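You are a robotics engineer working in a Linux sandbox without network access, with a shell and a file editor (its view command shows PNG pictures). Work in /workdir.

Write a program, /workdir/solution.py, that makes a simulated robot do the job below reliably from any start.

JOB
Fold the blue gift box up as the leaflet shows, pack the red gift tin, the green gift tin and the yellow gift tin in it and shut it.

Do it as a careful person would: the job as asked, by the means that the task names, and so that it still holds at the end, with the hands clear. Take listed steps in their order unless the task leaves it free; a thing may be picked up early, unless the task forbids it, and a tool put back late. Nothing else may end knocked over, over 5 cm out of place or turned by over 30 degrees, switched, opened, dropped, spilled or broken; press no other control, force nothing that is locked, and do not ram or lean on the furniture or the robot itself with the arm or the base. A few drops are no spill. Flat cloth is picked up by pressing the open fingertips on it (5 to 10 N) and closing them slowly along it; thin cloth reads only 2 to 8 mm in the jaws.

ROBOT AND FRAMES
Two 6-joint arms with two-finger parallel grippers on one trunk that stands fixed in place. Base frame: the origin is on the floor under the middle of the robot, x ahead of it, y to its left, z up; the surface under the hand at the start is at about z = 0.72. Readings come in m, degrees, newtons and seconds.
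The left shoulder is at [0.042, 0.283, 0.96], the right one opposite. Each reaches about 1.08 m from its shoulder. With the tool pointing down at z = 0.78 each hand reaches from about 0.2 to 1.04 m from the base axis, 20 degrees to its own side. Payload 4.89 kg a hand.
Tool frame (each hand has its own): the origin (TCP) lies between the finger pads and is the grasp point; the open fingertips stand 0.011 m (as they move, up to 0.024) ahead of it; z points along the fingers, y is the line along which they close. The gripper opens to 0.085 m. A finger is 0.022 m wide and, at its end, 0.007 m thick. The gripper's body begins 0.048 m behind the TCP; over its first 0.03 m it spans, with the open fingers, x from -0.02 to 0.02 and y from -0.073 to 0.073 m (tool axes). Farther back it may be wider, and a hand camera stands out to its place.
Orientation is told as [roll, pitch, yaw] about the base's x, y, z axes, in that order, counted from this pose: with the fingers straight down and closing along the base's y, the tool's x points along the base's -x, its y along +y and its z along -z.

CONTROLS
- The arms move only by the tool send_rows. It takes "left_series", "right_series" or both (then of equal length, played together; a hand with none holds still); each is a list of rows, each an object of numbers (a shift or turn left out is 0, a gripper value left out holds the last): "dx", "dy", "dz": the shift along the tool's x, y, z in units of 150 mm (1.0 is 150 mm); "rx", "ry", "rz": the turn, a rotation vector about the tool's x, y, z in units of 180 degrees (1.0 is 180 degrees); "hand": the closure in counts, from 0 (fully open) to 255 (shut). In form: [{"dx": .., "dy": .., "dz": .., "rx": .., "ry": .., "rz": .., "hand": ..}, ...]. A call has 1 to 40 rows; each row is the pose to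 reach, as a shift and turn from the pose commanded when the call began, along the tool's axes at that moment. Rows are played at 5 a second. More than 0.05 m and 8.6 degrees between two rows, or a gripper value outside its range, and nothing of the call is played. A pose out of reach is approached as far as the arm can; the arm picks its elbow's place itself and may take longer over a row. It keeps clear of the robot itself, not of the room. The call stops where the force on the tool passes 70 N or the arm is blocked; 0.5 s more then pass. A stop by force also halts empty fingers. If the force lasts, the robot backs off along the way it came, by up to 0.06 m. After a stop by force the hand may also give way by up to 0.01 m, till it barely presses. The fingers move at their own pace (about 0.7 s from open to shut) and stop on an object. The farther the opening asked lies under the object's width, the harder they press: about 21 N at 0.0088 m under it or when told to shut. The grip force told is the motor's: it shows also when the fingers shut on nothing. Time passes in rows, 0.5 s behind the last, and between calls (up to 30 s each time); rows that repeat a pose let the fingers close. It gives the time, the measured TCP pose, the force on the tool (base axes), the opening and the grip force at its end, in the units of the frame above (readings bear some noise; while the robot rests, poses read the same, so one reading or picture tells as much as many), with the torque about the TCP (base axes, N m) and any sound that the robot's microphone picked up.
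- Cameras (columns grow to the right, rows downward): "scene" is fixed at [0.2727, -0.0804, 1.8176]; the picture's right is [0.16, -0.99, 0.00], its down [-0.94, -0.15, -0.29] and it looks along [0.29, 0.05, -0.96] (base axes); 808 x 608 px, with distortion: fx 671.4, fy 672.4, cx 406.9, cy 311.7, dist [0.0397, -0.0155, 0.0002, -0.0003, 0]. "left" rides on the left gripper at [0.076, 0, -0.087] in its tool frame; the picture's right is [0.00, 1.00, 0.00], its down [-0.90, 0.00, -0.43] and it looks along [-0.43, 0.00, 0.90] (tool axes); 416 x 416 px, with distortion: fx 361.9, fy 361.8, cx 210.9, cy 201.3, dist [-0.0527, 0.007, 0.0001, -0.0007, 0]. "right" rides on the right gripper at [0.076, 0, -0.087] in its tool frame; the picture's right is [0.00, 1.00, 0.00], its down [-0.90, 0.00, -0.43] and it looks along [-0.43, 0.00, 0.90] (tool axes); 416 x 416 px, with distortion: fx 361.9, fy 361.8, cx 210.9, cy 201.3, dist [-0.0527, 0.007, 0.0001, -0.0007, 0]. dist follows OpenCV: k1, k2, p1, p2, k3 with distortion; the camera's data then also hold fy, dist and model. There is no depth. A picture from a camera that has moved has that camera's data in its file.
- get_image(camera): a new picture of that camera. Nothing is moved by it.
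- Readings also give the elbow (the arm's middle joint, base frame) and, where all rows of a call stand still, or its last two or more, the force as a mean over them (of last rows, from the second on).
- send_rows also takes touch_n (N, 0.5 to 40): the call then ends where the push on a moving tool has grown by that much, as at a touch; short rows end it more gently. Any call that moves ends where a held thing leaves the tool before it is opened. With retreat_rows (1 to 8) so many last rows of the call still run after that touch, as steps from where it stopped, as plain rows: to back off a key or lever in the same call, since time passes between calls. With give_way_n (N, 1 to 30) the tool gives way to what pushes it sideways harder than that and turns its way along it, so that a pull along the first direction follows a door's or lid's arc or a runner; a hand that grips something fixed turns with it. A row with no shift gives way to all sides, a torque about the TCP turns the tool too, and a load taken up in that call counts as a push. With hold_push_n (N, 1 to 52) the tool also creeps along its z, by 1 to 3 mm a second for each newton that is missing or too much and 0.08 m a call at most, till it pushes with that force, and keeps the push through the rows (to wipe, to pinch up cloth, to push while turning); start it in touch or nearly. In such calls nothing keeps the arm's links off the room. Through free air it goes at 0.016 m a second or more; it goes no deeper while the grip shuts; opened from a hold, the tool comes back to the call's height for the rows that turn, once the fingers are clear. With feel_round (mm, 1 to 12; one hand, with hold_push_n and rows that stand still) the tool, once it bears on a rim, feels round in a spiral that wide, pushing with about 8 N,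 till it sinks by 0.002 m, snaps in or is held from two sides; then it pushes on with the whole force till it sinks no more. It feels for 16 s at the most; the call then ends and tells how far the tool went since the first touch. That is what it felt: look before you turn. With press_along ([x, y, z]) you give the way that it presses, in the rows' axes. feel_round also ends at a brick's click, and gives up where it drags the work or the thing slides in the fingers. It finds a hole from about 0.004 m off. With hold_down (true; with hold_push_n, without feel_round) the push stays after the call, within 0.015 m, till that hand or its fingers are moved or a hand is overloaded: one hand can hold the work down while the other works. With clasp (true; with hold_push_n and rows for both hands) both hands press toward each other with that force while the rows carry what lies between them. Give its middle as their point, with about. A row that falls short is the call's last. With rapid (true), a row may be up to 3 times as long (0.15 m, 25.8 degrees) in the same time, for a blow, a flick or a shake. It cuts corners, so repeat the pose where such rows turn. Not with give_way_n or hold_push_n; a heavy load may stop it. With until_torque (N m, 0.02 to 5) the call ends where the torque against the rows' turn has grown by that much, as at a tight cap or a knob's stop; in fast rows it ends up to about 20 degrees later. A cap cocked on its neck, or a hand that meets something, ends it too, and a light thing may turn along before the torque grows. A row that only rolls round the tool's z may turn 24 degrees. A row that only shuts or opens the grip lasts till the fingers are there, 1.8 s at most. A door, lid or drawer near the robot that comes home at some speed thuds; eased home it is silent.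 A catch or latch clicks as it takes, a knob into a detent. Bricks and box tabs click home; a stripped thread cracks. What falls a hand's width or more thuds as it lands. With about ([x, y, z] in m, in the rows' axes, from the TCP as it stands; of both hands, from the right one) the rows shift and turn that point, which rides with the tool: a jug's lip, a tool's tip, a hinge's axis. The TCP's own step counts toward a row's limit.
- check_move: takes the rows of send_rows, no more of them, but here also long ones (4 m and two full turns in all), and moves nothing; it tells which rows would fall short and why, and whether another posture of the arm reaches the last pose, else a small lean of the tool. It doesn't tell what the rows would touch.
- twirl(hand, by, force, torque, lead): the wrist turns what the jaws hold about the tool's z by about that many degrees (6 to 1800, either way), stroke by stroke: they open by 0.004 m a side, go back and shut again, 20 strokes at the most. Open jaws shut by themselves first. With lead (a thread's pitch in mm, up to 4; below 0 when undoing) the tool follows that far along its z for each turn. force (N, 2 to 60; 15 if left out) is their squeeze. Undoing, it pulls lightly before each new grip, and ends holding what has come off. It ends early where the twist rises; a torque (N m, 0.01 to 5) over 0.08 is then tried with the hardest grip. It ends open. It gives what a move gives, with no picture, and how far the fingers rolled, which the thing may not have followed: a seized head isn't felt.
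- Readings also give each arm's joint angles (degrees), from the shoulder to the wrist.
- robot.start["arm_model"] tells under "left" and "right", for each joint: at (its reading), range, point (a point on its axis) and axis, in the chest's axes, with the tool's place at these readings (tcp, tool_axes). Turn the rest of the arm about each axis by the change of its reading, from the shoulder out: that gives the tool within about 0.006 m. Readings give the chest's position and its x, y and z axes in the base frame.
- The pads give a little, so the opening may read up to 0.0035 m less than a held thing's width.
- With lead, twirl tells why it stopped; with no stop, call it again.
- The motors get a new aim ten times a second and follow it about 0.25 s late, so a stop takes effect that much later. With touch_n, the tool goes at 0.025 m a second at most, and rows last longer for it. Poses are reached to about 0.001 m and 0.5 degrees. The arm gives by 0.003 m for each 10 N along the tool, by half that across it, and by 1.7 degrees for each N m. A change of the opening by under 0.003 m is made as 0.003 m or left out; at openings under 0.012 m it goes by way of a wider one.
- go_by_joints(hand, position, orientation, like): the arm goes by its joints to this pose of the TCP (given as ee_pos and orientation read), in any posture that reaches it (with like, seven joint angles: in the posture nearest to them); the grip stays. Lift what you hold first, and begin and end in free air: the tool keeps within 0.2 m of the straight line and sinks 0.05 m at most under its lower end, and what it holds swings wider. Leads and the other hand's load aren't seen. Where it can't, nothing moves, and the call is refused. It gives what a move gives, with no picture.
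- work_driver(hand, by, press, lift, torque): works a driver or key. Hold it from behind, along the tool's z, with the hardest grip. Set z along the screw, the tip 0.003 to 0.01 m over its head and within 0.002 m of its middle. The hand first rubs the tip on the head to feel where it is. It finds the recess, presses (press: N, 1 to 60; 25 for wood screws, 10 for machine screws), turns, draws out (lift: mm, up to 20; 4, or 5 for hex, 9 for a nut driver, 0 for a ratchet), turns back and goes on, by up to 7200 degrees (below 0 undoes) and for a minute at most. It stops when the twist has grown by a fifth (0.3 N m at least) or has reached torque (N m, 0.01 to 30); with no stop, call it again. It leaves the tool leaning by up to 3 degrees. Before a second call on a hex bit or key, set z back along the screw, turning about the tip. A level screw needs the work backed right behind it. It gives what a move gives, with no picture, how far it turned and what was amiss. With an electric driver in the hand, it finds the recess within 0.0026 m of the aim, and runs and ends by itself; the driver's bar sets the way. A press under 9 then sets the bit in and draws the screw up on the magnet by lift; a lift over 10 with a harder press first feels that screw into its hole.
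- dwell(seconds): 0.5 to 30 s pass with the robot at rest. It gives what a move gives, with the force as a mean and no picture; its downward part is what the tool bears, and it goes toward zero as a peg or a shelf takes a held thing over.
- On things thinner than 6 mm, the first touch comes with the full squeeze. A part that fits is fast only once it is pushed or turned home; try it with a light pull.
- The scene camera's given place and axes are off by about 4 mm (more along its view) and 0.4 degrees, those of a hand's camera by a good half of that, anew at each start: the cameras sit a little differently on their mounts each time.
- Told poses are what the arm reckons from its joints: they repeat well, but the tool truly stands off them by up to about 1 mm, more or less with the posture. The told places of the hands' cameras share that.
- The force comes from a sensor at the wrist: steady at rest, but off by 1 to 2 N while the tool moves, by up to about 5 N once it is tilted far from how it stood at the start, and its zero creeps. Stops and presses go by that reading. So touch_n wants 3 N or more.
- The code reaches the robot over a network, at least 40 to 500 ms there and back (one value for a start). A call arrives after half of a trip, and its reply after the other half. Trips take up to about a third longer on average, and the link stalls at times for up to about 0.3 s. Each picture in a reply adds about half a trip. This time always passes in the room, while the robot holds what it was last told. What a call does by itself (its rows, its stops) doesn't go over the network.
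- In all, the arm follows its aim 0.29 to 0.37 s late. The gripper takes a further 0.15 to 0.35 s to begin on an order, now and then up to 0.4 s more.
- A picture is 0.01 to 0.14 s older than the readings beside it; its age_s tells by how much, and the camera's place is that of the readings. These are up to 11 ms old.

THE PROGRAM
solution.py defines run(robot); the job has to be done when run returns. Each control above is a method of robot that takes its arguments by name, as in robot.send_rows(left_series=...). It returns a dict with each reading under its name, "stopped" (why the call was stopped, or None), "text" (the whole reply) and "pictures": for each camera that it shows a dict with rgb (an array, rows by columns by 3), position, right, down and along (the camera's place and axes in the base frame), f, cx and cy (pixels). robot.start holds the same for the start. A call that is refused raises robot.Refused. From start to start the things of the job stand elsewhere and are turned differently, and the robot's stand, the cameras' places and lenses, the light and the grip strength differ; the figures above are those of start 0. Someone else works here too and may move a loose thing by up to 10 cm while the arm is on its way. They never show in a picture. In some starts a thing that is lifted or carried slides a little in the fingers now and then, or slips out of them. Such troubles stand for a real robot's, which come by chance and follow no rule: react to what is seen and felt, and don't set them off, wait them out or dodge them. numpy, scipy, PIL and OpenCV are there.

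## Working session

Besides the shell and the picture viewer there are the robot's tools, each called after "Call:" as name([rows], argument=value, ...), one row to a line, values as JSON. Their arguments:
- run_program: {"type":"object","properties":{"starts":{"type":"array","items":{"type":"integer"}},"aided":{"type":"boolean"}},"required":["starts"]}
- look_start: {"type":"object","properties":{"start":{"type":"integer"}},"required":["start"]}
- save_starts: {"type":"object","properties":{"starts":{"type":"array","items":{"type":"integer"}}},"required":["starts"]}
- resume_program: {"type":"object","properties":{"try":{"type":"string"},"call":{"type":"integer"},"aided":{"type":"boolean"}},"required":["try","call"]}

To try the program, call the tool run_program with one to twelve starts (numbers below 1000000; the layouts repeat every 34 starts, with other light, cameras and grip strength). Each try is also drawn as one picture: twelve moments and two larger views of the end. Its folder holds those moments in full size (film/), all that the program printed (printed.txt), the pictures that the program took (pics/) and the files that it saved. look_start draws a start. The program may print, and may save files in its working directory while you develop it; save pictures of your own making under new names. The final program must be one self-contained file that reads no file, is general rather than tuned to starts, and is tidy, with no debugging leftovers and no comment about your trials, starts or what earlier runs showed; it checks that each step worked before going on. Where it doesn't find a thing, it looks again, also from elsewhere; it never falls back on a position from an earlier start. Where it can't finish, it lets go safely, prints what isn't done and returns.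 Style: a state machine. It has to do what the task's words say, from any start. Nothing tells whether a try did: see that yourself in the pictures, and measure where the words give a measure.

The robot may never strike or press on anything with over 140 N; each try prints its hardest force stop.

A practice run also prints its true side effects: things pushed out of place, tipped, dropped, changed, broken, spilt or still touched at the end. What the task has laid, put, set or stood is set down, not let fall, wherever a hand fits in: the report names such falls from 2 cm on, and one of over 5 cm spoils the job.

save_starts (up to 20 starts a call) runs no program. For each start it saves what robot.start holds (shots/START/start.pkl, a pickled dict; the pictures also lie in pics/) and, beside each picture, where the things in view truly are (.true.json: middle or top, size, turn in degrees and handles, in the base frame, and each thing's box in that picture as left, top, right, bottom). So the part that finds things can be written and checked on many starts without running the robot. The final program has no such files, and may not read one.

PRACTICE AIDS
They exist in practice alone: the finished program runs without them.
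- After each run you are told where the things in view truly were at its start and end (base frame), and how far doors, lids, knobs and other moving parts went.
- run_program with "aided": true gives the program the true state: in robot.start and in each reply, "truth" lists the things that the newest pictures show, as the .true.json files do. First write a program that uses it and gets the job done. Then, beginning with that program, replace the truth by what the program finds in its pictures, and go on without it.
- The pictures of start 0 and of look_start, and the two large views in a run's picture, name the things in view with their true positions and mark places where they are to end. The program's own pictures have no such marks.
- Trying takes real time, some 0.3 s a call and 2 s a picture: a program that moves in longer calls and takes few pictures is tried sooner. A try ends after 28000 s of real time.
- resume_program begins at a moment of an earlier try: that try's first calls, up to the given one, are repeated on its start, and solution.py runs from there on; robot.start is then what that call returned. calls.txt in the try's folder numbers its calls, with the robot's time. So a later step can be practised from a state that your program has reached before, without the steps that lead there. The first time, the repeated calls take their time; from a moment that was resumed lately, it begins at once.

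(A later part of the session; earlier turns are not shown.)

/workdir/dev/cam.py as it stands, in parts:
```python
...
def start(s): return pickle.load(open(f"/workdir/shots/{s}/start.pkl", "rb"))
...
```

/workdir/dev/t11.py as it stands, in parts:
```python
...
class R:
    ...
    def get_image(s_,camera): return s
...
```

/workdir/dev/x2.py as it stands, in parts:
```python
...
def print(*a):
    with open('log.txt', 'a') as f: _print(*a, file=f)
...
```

```bash
cd /workdir/dev; cat p1_motion.py; cat p5_job.py
```

```text
"""Folds the blue gift box from its flat blank, packs the three tins in it and shuts it.

The blank is slid to the table's near edge, where a finger gets under its panels. A hinged model of the blank is
fitted to the cameras' pictures after every step; it aims the next stroke and tells whether the last one worked.
"""
import collections
import contextlib
import itertools
import math
import re

import cv2
import numpy as np
from scipy import optimize, spatial
from scipy.spatial.transform import Rotation

TABLE = 0.72
HAND = {-1: "left", 1: "right"}
LEFT, RIGHT = -1, 1
DOWN = np.diag([-1.0, 1.0, -1.0])
FAST, STEADY, SLOW = 45, 15, 6          # mm for each row
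WIDEST = 85


class Setback(Exception):
    """A step did not go as planned."""


class OutOfReach(Setback):
    """A hand fell short of its pose."""


def sin(degrees):
    return math.sin(math.radians(degrees))


def cos(degrees):
    return math.cos(math.radians(degrees))


def wrap(degrees, period=360.0):
    return (degrees + period / 2) % period - period / 2


def turn_matrix(degrees):
    return np.array([[cos(degrees), -sin(degrees)], [sin(degrees), cos(degrees)]])


def sweep(first, last, step=8.0):
    """Evenly spaced values from first to last."""
    return np.linspace(first, last, max(2, math.ceil(abs(last - first) / step) + 1))


# ---------------------------------------------------------------- moving the hands
# A waypoint is [x, y, z of the fingertips' middle (m), spin, lean to +x, lean to +y (degrees),
# opening (mm), pace (mm a row)]. At spin 0 the hand's camera is on the robot's side.

def tip_ahead(opening):
    """How far the fingertips stand ahead of the TCP (m)."""
    return (math.sqrt(57.5 ** 2 - (opening / 2 - 5.7) ** 2) - 33.0) / 1000


def turn_of(spin, lean_x, lean_y):
    return Rotation.from_rotvec([-lean_y, lean_x, 0.0], degrees=True) * Rotation.from_euler("z", spin, degrees=True)


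def spin_and_lean(turn, near):
    """Splits a rotation into the spin next to near and the lean."""
    up = turn.apply([0.0, 0.0, 1.0])
    lean = up[:2] / max(np.hypot(*up[:2]), 1e-9) * math.degrees(math.acos(min(1.0, up[2])))
    spin = (turn_of(0.0, *lean).inv() * turn).as_rotvec(degrees=True)[2]
    return near + wrap(spin - near), *lean


def tool_pose(way):
    axes = turn_of(*way[3:6]).as_matrix() @ DOWN
    return way[:3] - axes[:, 2] * tip_ahead(way[6]), axes


def raised(way, dz, pace):
    """A waypoint that many mm higher, with another pace."""
    return np.array([*way[:2], way[2] + dz / 1000, *way[3:7], pace])


class Frame:
    """A level frame on the table, in mm: u to the right, v away from the robot at turn 0."""

    def __init__(self, x, y, turn, mirror=1):
        self.origin, self.turn, self.mirror = np.array([x, y], float), turn, mirror
        self.axes = turn_matrix(turn) @ np.array([[0.0, 1.0], [-mirror, 0.0]])

    def side(self, side):
        """The same frame with u toward that side's hand."""
        return Frame(*self.origin, self.turn, side)

    def world(self, points):
        points = np.asarray(points, float) / 1000
        flat = self.origin + points[..., :2] @ self.axes.T
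        return flat if points.shape[-1] == 2 else np.concatenate([flat, TABLE + points[..., 2:]], -1)

    def local(self, xy):
        return (np.asarray(xy)[..., :2] - self.origin) @ self.axes * 1000

    def at(self, u, v, z, spin=0.0, lean=(0.0, 0.0), opening=0.0, pace=STEADY):
        return np.array([*self.world([u, v, z]), self.turn + self.mirror * spin,
                         *self.axes @ lean, opening, pace])

    def swung(self, way, point, axis, degrees):
        """A waypoint turned about a line of this frame."""
        centre = self.world(point)
        turn = Rotation.from_rotvec((self.world(np.add(point, axis)) - centre) * 1000 * self.mirror * degrees,
                                    degrees=True)
        return np.array([*centre + turn.apply(way[:3] - centre),
                         *spin_and_lean(turn * turn_of(*way[3:6]), way[3]), *way[6:]])


class Arms:
    """Plays waypoint paths as rows and keeps track of the commanded poses."""

    def __init__(self, robot):
        self.robot, self.reply = robot, robot.start
        self.way = {side: self.measured(side) for side in HAND}
        self.clicks = 0

    def reading(self, side, name):
        return np.array(self.reply[f"{HAND[side]}_{name}"], float)

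    def opening(self, side):
        return float(self.reading(side, "width")) * 1000

    def measured(self, side, opening=None):
        """The measured pose as a waypoint."""
        turn = Rotation.from_euler("xyz", self.reading(side, "orientation"), degrees=True)
        joints = self.reading(side, "joint angles")
        opening = min(self.opening(side), WIDEST) if opening is None else opening
        return np.array([*self.reading(side, "ee_pos") - turn.apply([0.0, 0.0, tip_ahead(opening)]),
                         *spin_and_lean(turn, side * (joints[0] - joints[6])), opening, FAST])

    def resume(self, side):
        """Takes a hand's pose anew from the readings if it has come to differ from the commanded one."""
        way = self.measured(side, self.way[side][6])
        if np.linalg.norm(way[:3] - self.way[side][:3]) > 0.003 and np.linalg.norm(self.reading(side, "force")) < 6:
            self.way[side] = way

    def like(self, side, dz=0.0, z=None, opening=None, pace=STEADY):
        """The present waypoint with another height (mm) or opening."""
        way = raised(self.way[side], dz, pace)
        way[2] = way[2] if z is None else TABLE + z / 1000
        way[6] = way[6] if opening is None else opening
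        return way

    @staticmethod
    def rows_between(first, last):
        (p0, r0), (p1, r1) = tool_pose(first), tool_pose(last)
        turn = np.linalg.norm([last[3] - first[3], np.hypot(*(last[4:6] - first[4:6]))])
        turn = max(turn, math.degrees(Rotation.from_matrix(r0.T @ r1).magnitude()))
        return max(1, math.ceil(np.linalg.norm(p1 - p0) * 1000 / last[7] - 0.01), math.ceil(turn / 7.8))

    def go(self, paths, carrying=False, **options):
        """Plays {side: [waypoints]} together. A hand that only lost touch with the card goes on."""
        tracks = {side: [] for side in paths}
        now = {side: self.way[side] for side in paths}
        for index in range(max(map(len, paths.values()))):
            goal = {side: path[min(index, len(path) - 1)] for side, path in paths.items()}
            count = max(self.rows_between(now[side], goal[side]) for side in paths)
            for side in paths:
                tracks[side] += list(np.linspace(now[side], goal[side], count + 1)[1:])
            now = goal
        for first in range(0, max(map(len, tracks.values())), 40):
            part = {side: track[first:first + 40] for side, track in tracks.items()}
            series = {f"{HAND[side]}_series": self.as_rows(side, track) for side, track in part.items()}
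            self.reply = self.robot.send_rows(**series, **options)
            self.clicks += "click" in self.reply["text"]
            short = re.search(r"out of reach.*?row (\d+).*?short by ([\d.]+) m", self.reply["text"])
            stopped = self.reply["stopped"] or short and short[0]
            if not stopped:
                self.way.update({side: track[-1] for side, track in part.items()})
                continue
            row = re.search(r"row (\d+)", stopped)
            row = first + (int(row[1]) - 1 if row else 0)
            if self.reply["stopped"]:
                rest = {side: tracks[side][row:] if side in tracks else [self.way[side]] for side in HAND}
                self.way = {side: self.measured(side, rest[side][0][6]) for side in HAND}
                if "left the tool" in stopped and not carrying:
                    return self.go(rest, **options)
            else:
                self.way.update({side: self.measured(side, track[row][6]) for side, track in tracks.items()})
                if float(short[2]) < 0.012:
                    return self.go({side: track[row + 1:] for side, track in tracks.items()}, carrying, **options)
                raise OutOfReach(stopped)
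            raise Setback(f"a move was stopped: {stopped}")

    def move(self, side, *ways, **options):
        return self.go({side: ways}, **options)

    def as_rows(self, side, track):
        origin, axes = tool_pose(self.way[side])
        rows = []
        for way in track:
            position, turned = tool_pose(way)
            shift = axes.T @ (position - origin) / 0.15
            turn = Rotation.from_matrix(axes.T @ turned).as_rotvec() / math.pi
            row = dict(zip(("dx", "dy", "dz", "rx", "ry", "rz"), map(float, [*shift, *turn])))
            rows.append({**row, "hand": float(np.clip(255 * (1 - way[6] / WIDEST), 0, 255))})
        return rows


# ---------------------------------------------------------------- the job

FOLDING_V, PACKING_V = 22, 90           # how far the base's middle lies from the table's edge (mm)
PLACES = {"red": -45, "green": 45, "yellow": 0}                     # the u at which each tin is laid
SLOTS = {"red": (-84, -36), "green": (36, 84), "yellow": (-9, 9)}   # and between which it has to stay
SIDE_STAGES = np.array([(0, 0, 0), (34, 5, 51), (51, 40, 76), (90, 94, 85)])    # flat, creased, rolled, locked
EARS = {(side, toward): f"{HAND[side]} {wall} ear" for side in HAND for toward, wall in ((-1, "front"), (1, "back"))}
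WIDEST_TURN = 54                        # how far the line between the sliding hands may be turned
NEARBY, ANYWHERE = (130, 42), (300, 180)    # how far the box is sought (mm, degrees)
MOST_VISITS = 9                         # how often a state is entered without progress before the job is given up


class Job:
    """A state machine: each state does one step, checks it and returns the state that is to follow."""

    def __init__(self, robot):
        self.robot, self.arms = robot, Arms(robot)
        self.moves = Moves(self.arms)
        self.known = dict.fromkeys(BLANK.panels, 0.0)
        self.pictures = [Picture(camera, robot.start["pictures"][camera]) for camera in CAMERAS]
        self.tins, self.packed, self.locked = {}, [], []
        self.choices, self.way_back = [], []
        self.calibrated, self.after_slide = False, None

    def run(self):
        state, visits = self.survey, collections.Counter()
        while state:
            attempt = state, len(self.locked), len(self.packed)
            visits[attempt] += 1
            try:
                if visits[attempt] > MOST_VISITS:
                    self.back_off()
                    print("Not done:", self.left_to_do())
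                    return
                following = state()
                if state == self.slide != following:
                    visits[attempt] = 0
                state = following
            except (Setback, self.robot.Refused) as trouble:
                print(f"{state.__name__}: {trouble}")
                self.back_off()
        print("Done: the box is folded, packed and shut.")

    def left_to_do(self):
        steps = ["folding the box"] * (len(self.locked) < 2)
        steps += [f"packing the {colour} tin" for colour in PLACES if colour not in self.packed]
        return ", ".join([*steps, "shutting the lid"])

    def back_off(self):
        """Draws both hands back along their fingers; a held tin goes back to where it was taken from."""
        arms = self.arms
        for side in HAND:
            try:
                arms.resume(side)
                if self.way_back and self.way_back[0] == side and self.moves.holds_tin(side):
                    self.put_back(*self.way_back)
                way = arms.like(side, opening=min(arms.opening(side) + 12, WIDEST))
                if way[2] < TABLE + CLEAR / 1000:
                    drawn = way.copy()
                    drawn[:3] -= 0.12 * tool_pose(way)[1][:, 2]
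                    arms.move(side, *[way] * 4, drawn)
                    arms.move(side, arms.like(side, z=CLEAR + 20, pace=FAST))
            except (Setback, self.robot.Refused) as trouble:
                print(f"backing off: {trouble}")
        self.way_back, self.pictures = [], None

    def put_back(self, side, tin, way):
        nearest = np.argmin([np.linalg.norm(point[:2] - self.arms.way[side][:2]) for point in way])
        floor = CARD * self.moves.in_box(tin)
        self.moves.carry(side, way[nearest::-1], tin, floor)
        self.moves.set_down(side, tin, floor)

    # ---- looking

    def look(self, pose=None, cameras=CAMERAS):
        if pose:
            with contextlib.suppress(OutOfReach):
                self.arms.go({side: [pose(side)] * 2 for side in HAND})
            for side in HAND:
                self.arms.resume(side)
        self.pictures = [Picture(camera, self.robot.get_image(camera=camera)["pictures"][camera]) for camera in cameras]
        return self.pictures

    def viewpoints(self):
        """Ever other poses from which to look for a thing."""
        return [lambda side, view=view: self.moves.overlook(side, *view)
                for view in ((330, 20, 0), (430, 60, 30), (220, 170, 0), (330, 250, 100))]

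    def believe(self, known):
        self.known, self.moves.box = known, frame_of(known)

    def expect(self, angles, *choices):
        """Notes, ahead of a stroke, the angles that it should leave and those among which the next look chooses."""
        self.known, self.choices = {**self.known, **angles}, choices

    def follow(self):
        """Looks at the box and updates its pose and its creases."""
        loose = ["lid", "flap", "left wing", "right wing"] + ["front", "back"] * (not self.locked)
        loose += [name for angles in self.choices for name in angles[0] if "ear" not in name]
        spread = {**POSE_SPREAD, **(dict.fromkeys(loose, 4) if self.calibrated else MOUNT_SPREAD)}
        poses = self.moves.watch, *self.viewpoints()
        for pose, scope, share in zip(poses, (NEARBY, ANYWHERE, ANYWHERE), (0.3, 0.28, 0.25)):
            pictures = self.look(pose)
            best = refit_box(pictures, self.known, self.moves.table, spread, self.choices, scope)
            found, in_view = support(pictures, best)
            if found > max(100, share * in_view):
                self.choices = []
                return self.believe(best)
        raise Setback("the box is not to be seen")

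    def sight_tin(self, colour):
        """A tin's frame from the newest picture that shows it best; None where none shows it well."""
        fits = [fit_tin(picture, self.known, patch)
                for picture in self.pictures for patch in tin_patches(picture, colour)]
        frame, misfit = min(fits, key=lambda fit: fit[1], default=(None, math.inf))
        return frame if frame and misfit < (4 if self.moves.in_box(frame) else 2.5) else None

    def find_tin(self, colour):
        for pose in [None] * bool(self.pictures) + self.viewpoints():
            if pose:
                self.look(pose)
            if tin := self.sight_tin(colour):
< truncated lines 330-340 >
...           self.arms.go({side: [Frame(0.5, 0, 0).side(side).at(450, 0, 330, pace=FAST)] for side in HAND})
            return self.survey
        middle = dict(zip(POSE_SPREAD, (*moves.table.world((0, 200)) * 1000, 0)))
        for pose in self.viewpoints():
            pictures = self.look(pose)
            fits = [fit_box(pictures, trial, {**POSE_SPREAD, **MOUNT_SPREAD}, (12, 9, 6, 4, 2.5, 2))
                    for trial in search_box(pictures, {**self.known, **middle}, moves.table, *ANYWHERE)]
            best = max(fits, key=lambda trial: support(pictures, trial)[0])
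            found, in_view = support(pictures, best)
            if found > max(200, 0.45 * in_view):
                self.believe(best)
                self.measure_edge(pictures)
                return self.clear_tins
        raise Setback("the blank is not to be seen")

    def measure_edge(self, pictures):
        """The table's front face can only make its edge seem nearer, so the farther sightings count."""
        table = self.moves.table
        found = [edge for picture in pictures if (edge := find_edge(picture, self.known, table, 25))]
        if found:
            v = np.percentile([table.local(edge.origin)[1] for edge in found], 70)
            self.moves.table = Frame(*table.world((0, v)), np.median([edge.turn for edge in found]))

    def slide_path(self, goal_v):
        """The frames through which the box goes to its place. It turns near the edge, and only while it slides."""
        table, box, pivot = self.moves.table, self.moves.box, self.pivot()
        (u, v), turn = table.local(box.world((0, pivot))), wrap(box.turn - table.turn)
        if self.known["back"] > 20:
            between = [(u / 2, max((v + goal_v) / 2, goal_v + 15 + 3 * abs(turn)), turn / 2)]
        else:
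            turning_v = max(goal_v + pivot + 40, 130 * (abs(turn) > 30))
            between = [(u / 2, turning_v, turn * (abs(turn) > 15)), (0, turning_v, 0)]
        corners = np.array([(u, v, turn), *between, (0, goal_v + pivot, 0)])
        frames = [Frame(*box.origin, table.turn + turn)]
        for first, last in zip(corners, corners[1:]):
            steps = math.ceil(np.abs((last - first) / (30, 30, 7)).max())
            for u, v, turn in np.linspace(first, last, steps + 1)[1:]:
                at_pivot = Frame(*table.world((u, v)), table.turn + turn)
                frames.append(Frame(*at_pivot.world((0, -pivot)), at_pivot.turn))
        return frames

    def pivot(self):
        """The v of the point about which the box is turned."""
        return 45 if self.known["back"] < 20 else 3

    def room_for_tins(self):
        """Points on the table, and for each how far a tin there would stay from the box's way and the hands' work."""
        grid = np.stack(np.meshgrid(np.arange(-650, 651.0, 5), np.arange(0, 501.0, 5)), -1)
        points = self.moves.table.world(grid)
        taken = (abs(grid[..., 0]) < 225) & (grid[..., 1] < 330)
        for frame in self.slide_path(FOLDING_V):
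            taken |= BLANK.label_at(frame.local(points)) >= 0
        return points, 5 * cv2.distanceTransform(np.uint8(~taken), cv2.DIST_L2, 5) - 70

    def parking_place(self, colour, points, room):
        """The nearest place on bare table that is clear of the box's way and of the other tins."""
        tin = self.tins[colour]
        bare = np.any([picture.from_above(self.known, picture.bare, points, 0) > 0.5 for picture in self.pictures], 0)
        for other in self.tins.values():
            bare |= np.linalg.norm(points - other.origin, axis=-1) < 0.085
        bare |= BLANK.label_at(self.moves.box.local(points)) >= 0
        bare = cv2.morphologyEx(np.uint8(bare), cv2.MORPH_CLOSE, np.ones((3, 3)))
        margin = 5 * cv2.distanceTransform(np.pad(bare, 1), cv2.DIST_L2, 5)[1:-1, 1:-1]
        apart = np.min([np.linalg.norm(points - other.origin, axis=-1)
                        for other in self.tins.values() if other is not tin], 0)
        u, v = np.moveaxis(self.moves.table.local(points), -1, 0)
        lack = [20 - room, 75 - margin, 140 - 1000 * apart, v - 320, abs(u) - 500]
        cost = 1000 * np.linalg.norm(points - tin.origin, axis=-1) + 20 * np.maximum(lack, 0).sum(0)
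        cost[u * self.moves.table.local(tin.origin)[0] < 0] = np.inf
        return Frame(*points.reshape(-1, 2)[cost.argmin()], tin.turn)

    def clear_tins(self):
        """Moves one tin at a time out of the blank's way."""
        self.tins = {colour: self.find_tin(colour) for colour in PLACES if colour not in self.packed}
        points, room = self.room_for_tins()
        for colour, tin in self.tins.items():
            if room.flat[np.linalg.norm(points - tin.origin, axis=-1).argmin()] < 0:
                place = self.parking_place(colour, points, room)
                side, tin = self.pick(colour)
                place.turn = tin.turn
                self.lay(side, tin, [self.moves.over_tin(spot, CARRY, pace=25) for spot in (tin, place)], place)
                self.look(self.viewpoints()[0])
                return self.clear_tins
        self.after_slide = FOLDING_V, self.calibrate
        return self.slide

    def in_place(self, goal_v, slack=5):
        table, box = self.moves.table, self.moves.box
        u, v = table.local(box.origin)
        return abs(u) < 5 * slack and abs(v - goal_v) < slack and abs(wrap(box.turn - table.turn)) < slack / 2

    def slide(self):
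        """Slides the box to its place at the table's edge."""
        goal_v, following = self.after_slide
        if not self.pictures:
            self.follow()
        frames, pivot = self.slide_path(goal_v), self.pivot()
        turn = frames[0].turn - self.moves.table.turn
        skew = 90 * round(turn / 90)
        frames = [frame for frame in frames if abs(frame.turn - self.moves.table.turn - skew) <= WIDEST_TURN]
        pressed = [Frame(*frame.world((0, pivot)), frame.turn - skew) for frame in frames]
        on_table = [(self.moves.table.local(frame.origin)[1] - 12) / (abs(sin(frame.turn)) + 0.01) for frame in pressed]
        self.moves.slide(pressed, max(50, min(140 if pivot > 20 else 55, *on_table)))
        self.believe({**self.known, **dict(zip(POSE_SPREAD, (*frames[-1].origin * 1000, frames[-1].turn)))})
        self.follow()
        return following if self.in_place(goal_v) else self.slide

    def ready(self, goal_v, state, slack=7):
        """Whether the box lies where a state needs it; if not, the slide that mends it leads back to that state."""
        if not self.pictures:
            self.follow()
        self.after_slide = goal_v, state
        return self.in_place(goal_v, slack)

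    def calibrate(self):
        """Fits the cameras' mounts to views of the flat blank from three sides."""
        pictures = self.pictures or self.look(self.moves.watch)
        for u, v, spin in ((210, 80, 85), (160, 190, 160)):
            pictures = pictures + self.look(lambda side: self.moves.box.side(side).at(u, v, 240, spin, pace=FAST),
                                            HAND.values())
        self.believe(fit_box(pictures, self.known, {**POSE_SPREAD, **MOUNT_SPREAD}, (5, 3, 2, 2)))
        self.measure_edge(pictures[3:])
        self.calibrated = True
        self.follow()
        return self.raise_back

    # ---- folding

    def raise_back(self):
        if not self.ready(FOLDING_V, self.raise_back):
            return self.slide
        if self.known["back"] < 25:
            self.expect({"back": 36}, span("back", 0, 70))
            self.moves.raise_back()
            self.follow()
            return self.raise_back
        return self.fold_back

    def fold_back(self):
        if not self.ready(FOLDING_V, self.fold_back):
            return self.slide
        raised = self.known["back"]
        self.expect({"back": 78}, span("back", 0, 88), span("lid", -12, 20),
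                    *[span(f"{name} wing", -20, 100) for name in HAND.values()])
        self.moves.fold_back(raised)
        self.follow()
        return self.fold_front if self.known["back"] > 68 else self.raise_back

    def fold_front(self):
        if not self.ready(FOLDING_V, self.fold_front):
            return self.slide
        self.expect({"front": 81, EARS[LEFT, -1]: -33, EARS[RIGHT, -1]: -33}, span("front", 0, 100))
        self.moves.fold_front()
        self.follow()
        return self.fold_ears if self.known["front"] > 64 else self.fold_front

    def fold_ears(self):
        if not self.ready(FOLDING_V, self.fold_ears):
            return self.slide
        due = [ear for ear, name in EARS.items() if self.known[name] < 55]
        if not due:
            return self.fold_side
        self.expect({EARS[ear]: 77 for ear in due}, span("back", 56, 96), *[span(EARS[ear], -48, 112) for ear in due])
        for side in sorted({side for side, _ in due}):
            self.moves.hold(-side)
            for toward in (-1, 1):
                if (side, toward) in due:
                    self.moves.fold_ear(side, toward, self.known["back" if toward > 0 else "front"])
            self.arms.move(side, self.moves.watch(side))
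            self.moves.let_go(-side)
        self.follow()
        return self.fold_ears

    def fold_side(self):
        """Rolls one double wall over its ears till its tabs click."""
        moves, side = self.moves, LEFT if self.locked else RIGHT
        parts = [f"{HAND[side]} {part}" for part in ("outer", "top", "inner")]
        if not self.pictures:
            self.follow()
        outer, top, inner = (self.known[part] for part in parts)
        if outer > 82 and top + inner > 160:
            self.locked.append(side)
            self.expect({**dict(zip(parts, SIDE_STAGES[-1])), EARS[side, -1]: 90, EARS[side, 1]: 90, "front": 88})
            self.follow()
            return self.pack if len(self.locked) == 2 else self.fold_side
        if not self.ready(FOLDING_V, self.fold_side):
            return self.slide
        stages = np.transpose([np.interp(sweep(0, 3, 0.125), range(4), column) for column in SIDE_STAGES.T])
        self.expect({}, [dict(zip(parts, stage)) for stage in stages], span("back", 60, 96))
        moves.hold(-side)
        if top + inner < 40:
            moves.crease_side(side)
        moves.raise_side(side)
        if not self.locked:
            self.arms.move(-side, self.arms.like(-side, z=100))
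            moves.press_ears(-side)
        moves.roll_side(side)
        self.arms.move(-side, self.arms.like(-side, z=100))
        moves.drag(side, PACKING_V - 6 - moves.table.local(moves.box.origin)[1])
        self.known.update(zip(POSE_SPREAD, moves.box.origin * 1000))
        moves.hold(-side)
        if moves.lock_side(side):
            self.expect({**dict(zip(parts, SIDE_STAGES[-1])), "front": 88, "back": 89}, *self.choices)
        moves.leave_wall(side)
        moves.let_go(-side)
        self.follow()
        return self.fold_side

    # ---- packing

    def pick(self, colour):
        """Takes a tin with the hand on its side, after a last look from close by."""
        tin = self.tins[colour]
        side = RIGHT if self.moves.table.local(tin.origin)[0] > 0 else LEFT
        self.arms.move(side, self.moves.over_tin(tin, 230, 74, FAST))
        for _ in range(4):
            self.arms.move(side, *[self.moves.over_tin(tin, 110, 74, FAST)] * 2)
            self.look(cameras=[HAND[side]])
            aimed, tin = tin, self.sight_tin(colour)
            if not tin:
                break
            tin.turn = aimed.turn + wrap(tin.turn - aimed.turn, 180)
            if np.linalg.norm(tin.origin - aimed.origin) < 0.015:
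                self.moves.take_tin(side, tin)
                return side, tin
        raise Setback(f"the {colour} tin is no longer where it was")

    def lay(self, side, tin, way, place, floor=0.0):
        self.way_back = [side, tin, way]
        self.moves.carry(side, way, place, floor)
        self.moves.set_down(side, place, floor)
        self.way_back = []

    def in_slot(self, colour, tin):
        u, v = self.moves.box.local(tin.origin)
        square = abs(wrap(tin.turn - self.moves.box.turn, 180)) < 9
        return square and SLOTS[colour][0] < u < SLOTS[colour][1] and -5 < v < 14

    def pack(self):
        """Lays the next tin in the box, or lays it anew if it is not in its slot; the last goes between the others."""
        if not self.ready(PACKING_V, self.pack, 30 if self.packed else 12):
            return self.slide
        moves, colour = self.moves, list(PLACES)[len(self.packed)]
        tin = self.tins[colour] = self.find_tin(colour)
        if self.in_slot(colour, tin):
            self.packed.append(colour)
            return self.fold_wings if len(self.packed) == len(PLACES) else self.pack
        if len(self.packed) == 2 and not moves.in_box(tin):
            moves.spread(RIGHT)
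            self.arms.move(RIGHT, moves.watch(RIGHT))
        side, tin = self.pick(colour)
        place = Frame(*moves.box.world((PLACES[colour], 4)), moves.box.turn)
        self.lay(side, tin, moves.way_to_box(side, tin, place), place, CARD)
        self.follow()
        return self.pack

    # ---- shutting

    def lid_angle(self):
        """How far the lid stands from shut."""
        return 180 - self.known["back"] - self.known["lid"]

    def fold_wings(self):
        if not self.pictures:
            self.follow()
        due = {side: f"{name} wing" for side, name in HAND.items() if self.known[f"{name} wing"] < 80}
        if not due:
            return self.fold_flap
        self.expect(dict.fromkeys(due.values(), 88), span("lid", -20, 20),
                    *[span(wing, -20, 120) for wing in due.values()])
        for side in due:
            self.moves.pinch_lid(-side, self.lid_angle())
            self.moves.fold_wing(side, self.lid_angle())
            self.arms.move(side, self.moves.watch(side))
            self.moves.release_lid(-side)
        self.follow()
        return self.fold_wings

    def fold_flap(self):
        if not self.pictures:
            self.follow()
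        if self.known["flap"] > 58:
            return self.shut
        lid, flap = self.lid_angle(), self.known["flap"]
        self.expect({"lid": -35, "flap": 74}, span("lid", -70, 20), span("flap", 0, 110))
        self.moves.pinch_lid(RIGHT, lid, flap)
        self.moves.fold_flap(lid, flap)
        self.follow()
        return self.fold_flap

    def shut(self):
        """Shuts the lid. It stays down only with its flap tucked in, so its angle tells that the box is shut."""
        if not self.pictures:
            self.follow()
        self.expect({"lid": 90, "flap": 89, "back": 90}, span("lid", -40, 92))
        self.moves.shut_lid()
        self.moves.press_lid()
        lid = lid_by_print(self.look(self.moves.watch), self.known)
        if lid and lid > 87:
            return None
        if lid:
            self.expect({"lid": lid, "flap": 60})
        self.follow()
        return self.shut


def run(robot):
    Job(robot).run()
```

```bash
cd /workdir/dev; cat build.sh; cat x2.py; cat res.py; cat p2_model.py
```

```text
#!/bin/bash
# build.sh            -> plain solution ; build.sh STOP TIME CORRECT -> with harness
cd /workdir/dev; cat p1_motion.py p2_model.py p3_fold.py p4_eyes.py p5_job.py > ../solution.py
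if [ -n "$1" ]; then cat x2.py >> ../solution.py; echo "STOP_AT, TIME_LIMIT, CORRECT = '$1', $2, $3" >> ../solution.py; fi
python3 -m py_compile ../solution.py && wc -l ../solution.py


# ======== development harness
import pickle as _pickle, time as _time
_KEY = {"front wall": "front", "back wall": "back", "lid": "lid", "tuck flap": "flap"}
for _s in ("left", "right"):
    _KEY.update({f"{_s} front ear": f"{_s} front ear", f"{_s} back ear": f"{_s} back ear", f"{_s} lid wing": f"{_s} wing",
                 f"{_s} outer wall": f"{_s} outer", f"{_s} wall top": f"{_s} top", f"{_s} inner wall": f"{_s} inner"})
_print = print
def print(*a):
    with open('log.txt', 'a') as f: _print(*a, file=f)
def _ab(n): return n if " " not in n else "".join(w[0] for w in n.split())
class _End(Exception): pass
class _Spy:
    def __init__(s, robot):
        s._r, s.start, s.Refused, s.T, s.calls, s.t, s.most = robot, robot.start, robot.Refused, {}, 0, 0, 0
        s.take(robot.start); s.stroke = ""
        if RESUME: s.start = {**robot.start, "pictures": {c: robot.get_image(camera=c)["pictures"][c] for c in CAMERAS}}
    def take(s, rep):
        t = rep.get("truth") or []
        s.T.update({x["name"]: x for x in (t["things"] if isinstance(t, dict) else t)})
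    def __getattr__(s, name):
        def call(**kw):
            rep = getattr(s._r, name)(**kw); s.calls += 1; s.t = rep.get("time", s.t)
            if name == "get_image": s.take(rep)
            else:
                s.most = max(s.most, *(np.linalg.norm(rep.get(h + "_force", 0)) for h in ("left", "right")))
                odd = [l for l in rep["text"].splitlines() if re.search("short|thud|click|slip|reach|clear of|crack|sound", l)]
                if rep["stopped"] or odd: print(f"    #{s.calls} {s.stroke} t={s.t:.0f}", str(rep['stopped'] or '').replace('; the commanded pose is now the measured one', '')[:120], *[l[:200] for l in odd])
            if s.t > TIME_LIMIT: raise _End("time")
            return rep
        return call
    def box(s):
        b = s.T.get("blue gift box")
        k = {_KEY[n[14:]]: t["now"] for n, t in s.T.items() if n[14:] in _KEY and "now" in t}
        return {**k, "x": b["centre"][0] * 1000, "y": b["centre"][1] * 1000, "turn": wrap(b["yaw"] + 90)} if b else k
    def tin(s, c):
        t = s.T.get(c + " gift tin")
        return t and (t["centre"], t["yaw"], t.get("tilt"))
_LOG, _TINS = [], {}
def _pack(pictures):
    return [(p.camera, {**{k: v for k, v in p.data.items() if k != "rgb"}, "png": cv2.imencode(".png", p.data["rgb"])[1]}) for p in pictures]
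_Job = Job
class Job(_Job):
    def __getattribute__(s, name):
        return object.__getattribute__(s, name)
    def look(s, pose=None, cameras=CAMERAS):
        s.robot.T = {}
        pictures = super().look(pose, cameras)
        s.entry = dict(call=s.robot.calls, t=s.robot.t, known=dict(s.known), truth=s.robot.T, pictures=_pack(pictures), state=s.now,
                       table=s.moves.table and (*s.moves.table.origin, s.moves.table.turn), args=getattr(s, "args", None), choices=s.choices, locked=list(s.locked), packed=list(s.packed),
                       ways={k: v.copy() for k, v in s.arms.way.items()}, reply={k: v for k, v in s.arms.reply.items() if k.startswith(("left_", "right_"))})
        with open(f"look_{len(_LOG):03d}.pkl", "wb") as f: _pickle.dump(s.entry, f)
        _LOG.append(0)
        return pictures
    def compare(s, tag, t0):
        true = s.robot.box(); err = {k: wrap(s.known[k] - v) for k, v in true.items()}
        bad = {k: e for k, e in err.items() if abs(e) > (2.5 if k in "xy" else 1 if k == "turn" else 8)}
        old = getattr(s, "old", {}); s.old = {**old, **true}
        if true:
            found, in_view = support(s.pictures, s.known)
            print(f"  L{len(_LOG) - 1} {tag} {_time.process_time() - t0:.0f}s sup {found:.0f}/{in_view} err", *[f"{err.get(k, 99):.1f}" for k in POSE_SPREAD], "|",
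                  *[f"{_ab(k)}={v:.0f}" for k, v in true.items() if abs(v - old.get(k, 0)) > 2.5], *(["| MISS"] + [f"{_ab(k)}{e:+.0f}" for k, e in bad.items()] if bad else []))
        if CORRECT and any(abs(e) > (6 if k in "xy" else 3 if k == "turn" else 12) for k, e in err.items()):
            s.believe({**s.known, **true})
    def follow(s):
        t0 = _time.process_time(); s.args = ()
        try: super().follow()
        finally: s.args = None
        s.compare("follow", t0)
    def survey(s):
        t0 = _time.process_time(); state = super().survey()
        if s.moves.box: s.compare("survey", t0); print("  table", s.moves.table.origin.round(4), round(s.moves.table.turn, 1))
        return state
    def sight_tin(s, colour, *args):
        tin = super().sight_tin(colour, *args); true = s.robot.tin(colour)
        err = tin and true and (*((tin.origin - true[0][:2]) * 1000).round(1).tolist(), round(float(wrap(tin.turn - true[1], 180)), 1))
        was = _TINS.get(colour); _TINS[colour] = true or was
        moved = true and was and np.linalg.norm(np.subtract(true[0], was[0])) > 0.004
        if not tin or moved or (err and max(map(abs, err)) > 3): print(f"  L{len(_LOG) - 1} {colour}", true, "err", err, tin and s.moves.in_box(tin) and s.moves.box.local(tin.origin).round())
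        return tin
    def run(s):
        s.now = "survey"
        for name in STATES:
            def wrapper(f=getattr(s, name), name=name):
                s.now = name
                if name == STOP_AT: raise _End(name)
                print(f"> {name} #{s.robot.calls} t={s.robot.t:.0f} F={s.robot.most:.0f}"); s.robot.most = 0
                return f()
            wrapper.__name__ = name; setattr(s, name, wrapper)
        if RESUME:
            s.believe(RESUME["known"]); s.moves.table = Frame(*RESUME["table"]); s.calibrated = True
            s.locked, s.packed, s.pictures = RESUME["locked"], RESUME["packed"], None
            for side in HAND: s.arms.way[side][6] = 0
            s.survey = getattr(s, RESUME["state"])
        try: super().run()
        except _End as e: print("END", e, s.robot.t)
        print("cpu", round(_time.process_time())); _print(s.now, s.packed)
def run(robot):
    Job(_Spy(robot)).run()
STATES = "survey clear_tins slide calibrate raise_back fold_back fold_front fold_ears fold_side pack fold_wings fold_flap shut".split()
import sys as _sys
SNAP, RESUME, _go = {}, None, Arms.go
def _stroke():
    f = _sys._getframe(2)
    while f.f_code.co_name in ("go", "move", "_go2"): f = f.f_back
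    return f.f_code.co_name
def _go2(s, paths, *a, **kw):
    name = s.robot.stroke = _stroke()
    if name not in SNAP or getattr(s, "inside", 0): return _go(s, paths, *a, **kw)
    every, cams = SNAP[name]; n = max(map(len, paths.values())); s.inside = 1
    try:
        for i in range(0, n, every):
            _go(s, {k: list(p[i:i + every]) or [p[-1]] for k, p in paths.items()}, *a, **kw)
            s.robot.T = {}; k = len(_SNAPS); _SNAPS.append(0)
            for c in cams: cv2.imwrite(f"snap_{k:03d}_{c}.png", s.robot.get_image(camera=c)["pictures"][c]["rgb"][..., ::-1])
            true = s.robot.box(); old = getattr(s, "old", {}); s.old = {**old, **true}
            print(f"   S{k} {name}", *[f"{HAND[h][0]}F={s.reading(h, 'force').round().astype(int).tolist()} w={s.opening(h):.0f}" for h in paths],
                  *[f"{_ab(k)}={v:.0f}" for k, v in true.items() if abs(v - old.get(k, 999)) > 1])
    finally: s.inside = 0
Arms.go, _SNAPS = _go2, []
"""res.py run start look state stop 'SNAP dict' [extra file]: build a solution that resumes after that look"""
import sys, pickle, subprocess, os
r,s,i,state,stop,snap=sys.argv[1:7]; d=f"/workdir/runs/{int(r):03d}_start{s}"
e=pickle.load(open(f"{d}/look_{int(i):03d}.pkl","rb")); n=pickle.load(open(f"{d}/look_{int(i)+1:03d}.pkl","rb"))
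R=dict(known={k:round(float(v),2) for k,v in n["known"].items()},table=[float(x) for x in n["table"]],locked=n["locked"],packed=n["packed"],state=state)
subprocess.run(["./build.sh",stop,str(n["t"]+int(os.environ.get("MORE",30))),os.environ.get("CORRECT","True")])
open("../solution.py","a").write(f"RESUME={R}\nSNAP={snap}\n"+(open(sys.argv[7]).read() if len(sys.argv)>7 else ""))
print("resume",os.path.basename(d),"call",e["call"],"t",e["t"])


# ---------------------------------------------------------------- the box and the tins (mm)
# The blank lies inside up in its own frame: u to the right, v toward the lid. Every crease folds upward.

CARD = 1.6
BASE_U, BASE_V = 115.8, 66.1
WALL_U, WALL, WALL_TOP = 113.4, 52.0, 4.8
LID_U, LID, FLAP = 107.4, 129.7, 46.9
WALL_FACE = BASE_U + 1.5
RIM = WALL + CARD / 2
TIN_LENGTH, TIN_WIDTH, TIN_HEIGHT, TIN_CORNER = 102.0, 54.0, 22.0, 14.0
ALONG_U, ALONG_V, UPRIGHT = np.eye(3)


def arc(centre, radius, first, last):
    return [(centre[0] + radius * cos(angle), centre[1] + radius * sin(angle)) for angle in sweep(first, last, 23)]


def both_halves(half):
    """An outline that is symmetric about its panel's middle line."""
    return half + [(out, -across) for out, across in half[::-1]]


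class Panel:
    """A rigid piece of the blank. Its outline is given as (out from its crease, across)."""

    def __init__(self, parent, crease, outward, across, outline):
        self.parent, self.crease = parent, np.array([*crease, CARD / 2])
        self.axis = np.cross([*outward, 0], UPRIGHT)
        self.outline = crease + np.array(outline, float) @ np.array([outward, across])


def blank_panels():
    lid_v = BASE_V + WALL
    wall = [(0, WALL_U), (WALL, WALL_U)]
    panels = {
        "base": Panel(None, (0, -BASE_V), (0, 1), (1, 0), both_halves([(0, BASE_U), (2 * BASE_V, BASE_U)])),
        "front": Panel("base", (0, -BASE_V), (0, -1), (1, 0), both_halves(wall + arc((WALL, 0), 10.5, 90, 170))),
        "back": Panel("base", (0, BASE_V), (0, 1), (1, 0), both_halves(wall)),
        "lid": Panel("back", (0, lid_v), (0, 1), (1, 0), both_halves([(0, LID_U), (LID, LID_U)])),
        "flap": Panel("lid", (0, lid_v + LID), (0, 1), (1, 0),
                      both_halves([(0, 103.4)] + arc((FLAP - 20, 83.4), 20, 90, 0)))}
    ear = [(0, 2), (0, 51), (36.6, 48.4), (61.8, 35.4), (61.8, 6), (58.6, 2.2)]
    wing = [(0, 1.5), (6.6, 3), (15, 8.7), (20, 13.7), (27.4, 23.7), (38.2, 43.7), (44, 57), (44, 110), (0, 126)]
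    for side, name in HAND.items():
        def beside(parent, u, v, outline, across=1):
            return Panel(parent, (side * u, v), (side, 0), (0, across), outline)

        panels[f"{name} front ear"] = beside("front", WALL_U, -BASE_V, ear, -1)
        panels[f"{name} back ear"] = beside("back", WALL_U, BASE_V, ear)
        panels[f"{name} wing"] = beside("lid", LID_U, lid_v, wing)
        panels[f"{name} outer"] = beside("base", BASE_U, 0, both_halves([(0, 65.5), (WALL, 65.5)]))
        panels[f"{name} top"] = beside(f"{name} outer", BASE_U + WALL, 0, both_halves([(0, 63.5), (WALL_TOP, 63.5)]))
        panels[f"{name} inner"] = beside(f"{name} top", BASE_U + WALL + WALL_TOP, 0,
                                         both_halves([(0, 63.2), (50.5, 60.3)]))
    return panels


class Blank:
    """The panels, with points along their outlines and a map of which panel lies where when flat."""

    CORNER = np.array([-240, -130])

    def __init__(self):
        self.panels = blank_panels()
        self.labels = np.full((440, 480), -1, np.int16)
        points, normals, owners = [], [], []
        for index, panel in enumerate(self.panels.values()):
            outline = panel.outline
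            cv2.fillPoly(self.labels, [np.int32((outline - self.CORNER) * 16)], index, shift=4)
            clockwise = np.sign(cv2.contourArea(np.float32(outline), oriented=True))
            for first, last in zip(outline, np.roll(outline, -1, 0)):
                step = last - first
                count = round(np.hypot(*step) / 6)
                points += [first + step * (i + 0.5) / count for i in range(count)]
                normals += [clockwise * np.array([step[1], -step[0]]) / np.hypot(*step)] * count
                owners += [index] * count
        self.owners = np.array(owners)
        self.points = np.pad(points, ((0, 0), (0, 1)), constant_values=CARD / 2)
        self.normals = np.pad(normals, ((0, 0), (0, 1)))
        self.cut = self.label_at(self.points + 2 * self.normals) < 0

    def label_at(self, points):
        column, row = np.moveaxis(np.rint(np.clip(points[..., :2] - self.CORNER, 0, [479, 439])).astype(int), -1, 0)
        return self.labels[row, column]

    def carried_by(self, names):
        """These panels and all that hang on them."""
        carried = list(names)
        for name, panel in self.panels.items():
            carried += [name] * (panel.parent in carried)
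        return carried

    def folded(self, frame, angles):
        """For each panel, the turn and shift that take it from the flat blank to the base frame (mm)."""
        level = np.eye(3)
        level[:2, :2] = frame.axes
        placed = {None: (level, frame.world((0, 0, 0)) * 1000)}
        for name, panel in self.panels.items():
            turn, shift = placed[panel.parent]
            fold = cv2.Rodrigues(panel.axis * math.radians(angles.get(name, 0.0)))[0]
            placed[name] = turn @ fold, shift + turn @ (panel.crease - fold @ panel.crease)
        return [np.array(part) for part in zip(*list(placed.values())[1:])]

    def placed(self, turns, shifts, index, points):
        """Where points come to lie that belong with these outline points."""
        return np.einsum("nij,nj->ni", turns[self.owners[index]], points) + shifts[self.owners[index]]

    def first_hit(self, turns, shifts, eye, points):
        """How far before each point the line of sight first meets a panel; -inf where it meets none."""
        distance = np.linalg.norm(points - eye, axis=1)
        start = np.einsum("pji,pj->pi", turns, eye - shifts)[:, None]
        along = np.einsum("pji,nj->pni", turns, (points - eye) / distance[:, None])
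        reach = (CARD / 2 - start[..., 2]) / np.where(along[..., 2] == 0, 1e-9, along[..., 2])
        hit = self.label_at(start + reach[..., None] * along) == np.arange(len(turns))[:, None]
        return np.where(hit & (reach > 0), distance - reach, -np.inf).max(0)


BLANK = Blank()
```

```bash
cd /workdir; cmp solution.py dev/old/solution_037.py && echo same-as-backup
cat > solution.py <<'EOF'
import cv2, numpy as np
def run(robot):
    print(robot.start["text"][:900])
    ims=[]
    for c in ("scene","left","right"):
        r=robot.get_image(camera=c)
        im=r["pictures"][c]["rgb"][...,::-1]
        ims.append(im[190:606,200:616] if c=="scene" else im)
    cv2.imwrite("probe.png",np.hstack(ims))
EOF
```

```text
same-as-backup
```

Call:
resume_program(try="038_start224", call=232)

```text
start 224: the program ran to its end; ended at 642 s after 3 calls; force stops 0; side effects: tin gift lid is still touched; tin gift flap is still touched; picture: runs/039_start224/film.png
truly, at the start (base frame, m): blue gift box middle [0.652, 0.0, 0.721], turned -63.0 degrees; red gift tin middle [0.732, -0.256, 0.731], turned 30.0 degrees; blue gift box inside top [0.656, 0.002, 0.722], turned -63.0 degrees; green gift tin middle [0.867, -0.224, 0.731], turned -174.0 degrees; yellow gift tin middle [0.907, 0.364, 0.731], turned 17.0 degrees; blue gift box left inner wall middle [0.561, 0.176, 0.721], turned to 0.0 degrees (shut 90.0, open 0.0); blue gift box left back ear middle [0.667, 0.168, 0.721], turned to 0.0 degrees (shut 90.0, open 0.0); blue gift box left wall top middle [0.574, 0.151, 0.721], turned to 0.0 degrees (shut 90.0, open 0.0); blue gift box left outer wall middle [0.587, 0.126, 0.721], turned to 0.0 degrees (shut 90.0, open 0.0); blue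 gift box left lid wing middle [0.759, 0.198, 0.721], turned to 0.0 degrees (shut 90.0, open 0.0); blue gift box left front ear middle [0.506, 0.085, 0.721], turned to -0.0 degrees (shut 90.0, open 0.0); blue gift box right front ear middle [0.638, -0.169, 0.721], turned to -0.0 degrees (shut 90.0, open 0.0); blue gift box back wall middle [0.734, 0.042, 0.721], turned to -0.0 degrees (shut 90.0, open 0.0); blue gift box right inner wall middle [0.744, -0.176, 0.721], turned to 0.0 degrees (shut 90.0, open 0.0); blue gift box lid middle [0.815, 0.084, 0.721], turned to 0.0 degrees (shut 90.0, open 0.0); blue gift box right wall top middle [0.731, -0.151, 0.721], turned to 0.0 degrees (shut 90.0, open 0.0)
truly, at the end (base frame, m): blue gift box middle [0.604, 0.001, 0.721], turned -88.0 degrees; blue gift box back wall middle [0.669, 0.002, 0.747], turned to 91.4 degrees (shut 90.0, open 0.0); blue gift box tuck flap middle [0.542, -0.001, 0.796], turned to 98.8 degrees (shut 90.0, open 0.0); blue gift box lid middle [0.608, 0.001, 0.796], turned to 68.0 degrees (shut 90.0, open 0.0); blue gift box front wall middle [0.537, -0.001, 0.747], turned to 88.2 degrees (shut 90.0, open 0.0); blue gift box right lid wing middle [0.601, -0.108, 0.779], turned to 88.0 degrees (shut 90.0, open 0.0); blue gift box right wall top middle [0.607, -0.113, 0.773], turned to 91.1 degrees (shut 90.0, open 0.0); blue gift box left inner wall middle [0.6, 0.111, 0.747], turned to 85.4 degrees (shut 90.0, open 0.0); blue gift box left lid wing middle [0.594, 0.108, 0.779], turned to 89.3 degrees (shut 90.0, open 0.0); blue gift box left wall top middle [0.6, 0.114, 0.773], turned to 93.8 degrees (shut 90.0, open 0.0); blue gift box left outer wall middle [0.6, 0.117, 0.747], turned to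 89.5 degrees (shut 90.0, open 0.0); blue gift box right inner wall middle [0.607, -0.11, 0.747], turned to 88.1 degrees (shut 90.0, open 0.0); blue gift box left front ear middle [0.563, 0.113, 0.746], turned to 89.6 degrees (shut 90.0, open 0.0)
truly, parts that move: blue gift box left inner wall turns from 90 (shut) to 0 (open) degrees: 0 at the start, -0.8 to 133 on the way, 85.4 at the end; blue gift box left back ear turns from 90 (shut) to 0 (open) degrees: 0 at the start, -22.4 to 143.1 on the way, 89.6 at the end; blue gift box left wall top turns from 90 (shut) to 0 (open) degrees: 0 at the start, 0 to 95.4 on the way, 93.8 at the end; blue gift box left outer wall turns from 90 (shut) to 0 (open) degrees: 0 at the start, 0 to 90.5 on the way, 89.5 at the end; blue gift box left lid wing turns from 90 (shut) to 0 (open) degrees: 0 at the start, 0 to 170.4 on the way, 89.3 at the end; blue gift box left front ear turns from 90 (shut) to 0 (open) degrees: -0 at the start, -70.8 to 147.4 on the way, 89.6 at the end; blue gift box right front ear turns from 90 (shut) to 0 (open) degrees: -0 at the start, -70.8 to 146.9 on the way, 89.6 at the end; blue gift box back wall turns from 90 (shut) to 0 (open) degrees: -0 at the start, -1 to 153.3 on the way, 91.4 at the end
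time: 641.1
left_ee_pos: [0.6827, 0.0162, 0.7651]
left_orientation: [-45.2, 3.6, 0.0]
left_force: [0.7, 1.9, -1.2]
left_torque: [-0.3, 0.03, 0.0]
left_width: 0.0
left_grip_force: 27.5
left_joint angles: [8.7, 49.3, 0.0, 93.0, 147.5, 45.0, 12.2]
left_elbow: [0.3778, 0.3649, 1.237]
right_ee_pos: [0.5555, -0.0104, 0.8234]
right_orientation: [-16.5, -7.5, 92.7]
right_force: [-2.3, 0.2, 5.9]
right_torque: [-0.14, -0.17, -0.1]
right_width: 0.04
right_grip_force: 2.3
right_joint angles: [27.7, 30.1, 0.0, 111.1, 159.3, 90.4, -63.9]
right_elbow: [0.245, -0.315, 1.3281]
right joints allow a turn about the tool's z of: [240.0, -110.0]
chest position: [0.0001, 0.0, 0.96]
chest axes: [[1.0, 0.0001, 0.0001], [-0.0001, 1.0, 0.0], [-0.0001, 0.0, 1.0]]
stopped in row 11 (right hand): the held thing left the tool; the commanded pose is now the measured one
```

View /workdir/runs/039_start224/probe.png

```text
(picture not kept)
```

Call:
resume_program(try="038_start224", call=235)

```text
start 224: the program ran to its end; ended at 650 s after 3 calls; force stops 0; side effects: tin gift flap is still touched; picture: runs/040_start224/film.png
truly, at the start (base frame, m): blue gift box middle [0.652, 0.0, 0.721], turned -63.0 degrees; red gift tin middle [0.732, -0.256, 0.731], turned 30.0 degrees; blue gift box inside top [0.656, 0.002, 0.722], turned -63.0 degrees; green gift tin middle [0.867, -0.224, 0.731], turned -174.0 degrees; yellow gift tin middle [0.907, 0.364, 0.731], turned 17.0 degrees; blue gift box left inner wall middle [0.561, 0.176, 0.721], turned to 0.0 degrees (shut 90.0, open 0.0); blue gift box left back ear middle [0.667, 0.168, 0.721], turned to 0.0 degrees (shut 90.0, open 0.0); blue gift box left wall top middle [0.574, 0.151, 0.721], turned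 to 0.0 degrees (shut 90.0, open 0.0); blue gift box left outer wall middle [0.587, 0.126, 0.721], turned to 0.0 degrees (shut 90.0, open 0.0); blue gift box left lid wing middle [0.759, 0.198, 0.721], turned to 0.0 degrees (shut 90.0, open 0.0); blue gift box left front ear middle [0.506, 0.085, 0.721], turned to -0.0 degrees (shut 90.0, open 0.0); blue gift box right front ear middle [0.638, -0.169, 0.721], turned to -0.0 degrees (shut 90.0, open 0.0); blue gift box back wall middle [0.734, 0.042, 0.721], turned to -0.0 degrees (shut 90.0, open 0.0); blue gift box right inner wall middle [0.744, -0.176, 0.721], turned to 0.0 degrees (shut 90.0, open 0.0); blue gift box lid middle [0.815, 0.084, 0.721], turned to 0.0 degrees (shut 90.0, open 0.0); blue gift box right wall top middle [0.731, -0.151, 0.721], turned to 0.0 degrees (shut 90.0, open 0.0)
truly, at the end (base frame, m): blue gift box middle [0.575, -0.001, 0.721], turned -87.0 degrees; blue gift box tuck flap middle [0.518, -0.004, 0.824], turned to 86.9 degrees (shut 90.0, open 0.0); blue gift box lid middle [0.586, 0.0, 0.808], turned to 56.5 degrees (shut 90.0, open 0.0); blue gift box front wall middle [0.51, -0.004, 0.747], turned to 90.9 degrees (shut 90.0, open 0.0); blue gift box left lid wing middle [0.566, 0.107, 0.793], turned to 89.3 degrees (shut 90.0, open 0.0); blue gift box right wall top middle [0.582, -0.114, 0.773], turned to 91.1 degrees (shut 90.0, open 0.0); blue gift box back wall middle [0.641, 0.003, 0.747], turned to 91.1 degrees (shut 90.0, open 0.0); blue gift box left wall top middle [0.569, 0.113, 0.773], turned to 93.3 degrees (shut 90.0, open 0.0); blue gift box right outer wall middle [0.582, -0.117, 0.747], turned to 89.5 degrees (shut 90.0, open 0.0); blue gift box left inner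 wall middle [0.569, 0.11, 0.747], turned to 85.9 degrees (shut 90.0, open 0.0); blue gift box left outer wall middle [0.569, 0.115, 0.747], turned to 89.5 degrees (shut 90.0, open 0.0)
truly, parts that move: blue gift box left inner wall turns from 90 (shut) to 0 (open) degrees: 0 at the start, 0 to 85.9 on the way, 85.9 at the end; blue gift box left back ear turns from 90 (shut) to 0 (open) degrees: 0 at the start, 0 to 0 on the way, 0 at the end; blue gift box left wall top turns from 90 (shut) to 0 (open) degrees: 0 at the start, 0 to 93.8 on the way, 93.3 at the end; blue gift box left outer wall turns from 90 (shut) to 0 (open) degrees: 0 at the start, 0 to 89.5 on the way, 89.5 at the end; blue gift box left lid wing turns from 90 (shut) to 0 (open) degrees: 0 at the start, 0 to 89.3 on the way, 89.3 at the end; blue gift box left front ear turns from 90 (shut) to 0 (open) degrees: -0 at the start, -0 to -0 on the way, -0 at the end; blue gift box right front ear turns from 90 (shut) to 0 (open) degrees: -0 at the start, -0 to -0 on the way, -0 at the end; blue gift box back wall turns from 90 (shut) to 0 (open) degrees: -0 at the start, -0 to 91.5 on the way, 91.1 at the end
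time: 648.7
left_ee_pos: [0.6876, 0.0888, 0.8431]
left_orientation: [-42.8, 2.3, 0.3]
left_force: [0.4, 1.6, -1.0]
left_torque: [-0.27, -0.01, 0.03]
left_width: 0.0
left_grip_force: 27.5
left_joint angles: [2.9, 38.2, 0.0, 96.4, 135.2, 47.2, 4.4]
left_elbow: [0.3218, 0.3999, 1.294]
right_ee_pos: [0.5391, -0.0101, 0.8358]
right_orientation: [-9.6, -8.0, 92.2]
right_force: [-0.9, 0.6, 1.5]
right_torque: [-0.04, -0.08, -0.05]
right_width: 0.0648
right_grip_force: 0.3
right_joint angles: [27.1, 27.5, 0.0, 109.3, 148.9, 86.9, -64.1]
right_elbow: [0.232, -0.324, 1.3371]
left joints allow a turn about the tool's z of: [180.0, -170.0]
right joints allow a turn about the tool's z of: [240.0, -110.0]
chest position: [-0.0001, 0.0, 0.96]
chest axes: [[1.0, 0.0001, 0.0002], [-0.0001, 1.0, 0.0001], [-0.0002, -0.0001, 1.0]]
stopped in row 7 (right hand): the held thing left the tool; the commanded pos
```

```bash
cd /workdir; cp solution.py dev/probe.py; cp dev/old/solution_037.py solution.py; wc -l solution.py dev/probe.py; ls runs | tail -4; cat runs/040_start224/printed.txt | tail -3
```

```text
 1426 solution.py
    9 dev/probe.py
 1435 total
038_start235
038_start237
039_start224
040_start224
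chest position: [-0.0001, 0.0, 0.96]
chest axes: [[1.0, 0.0001, 0.0002], [-0.0001, 1.0, 0.0001], [-0.0002, -0.0001, 1.0]]
stopped in row 7 (right hand): the held thing left the tool; the commanded pos
```

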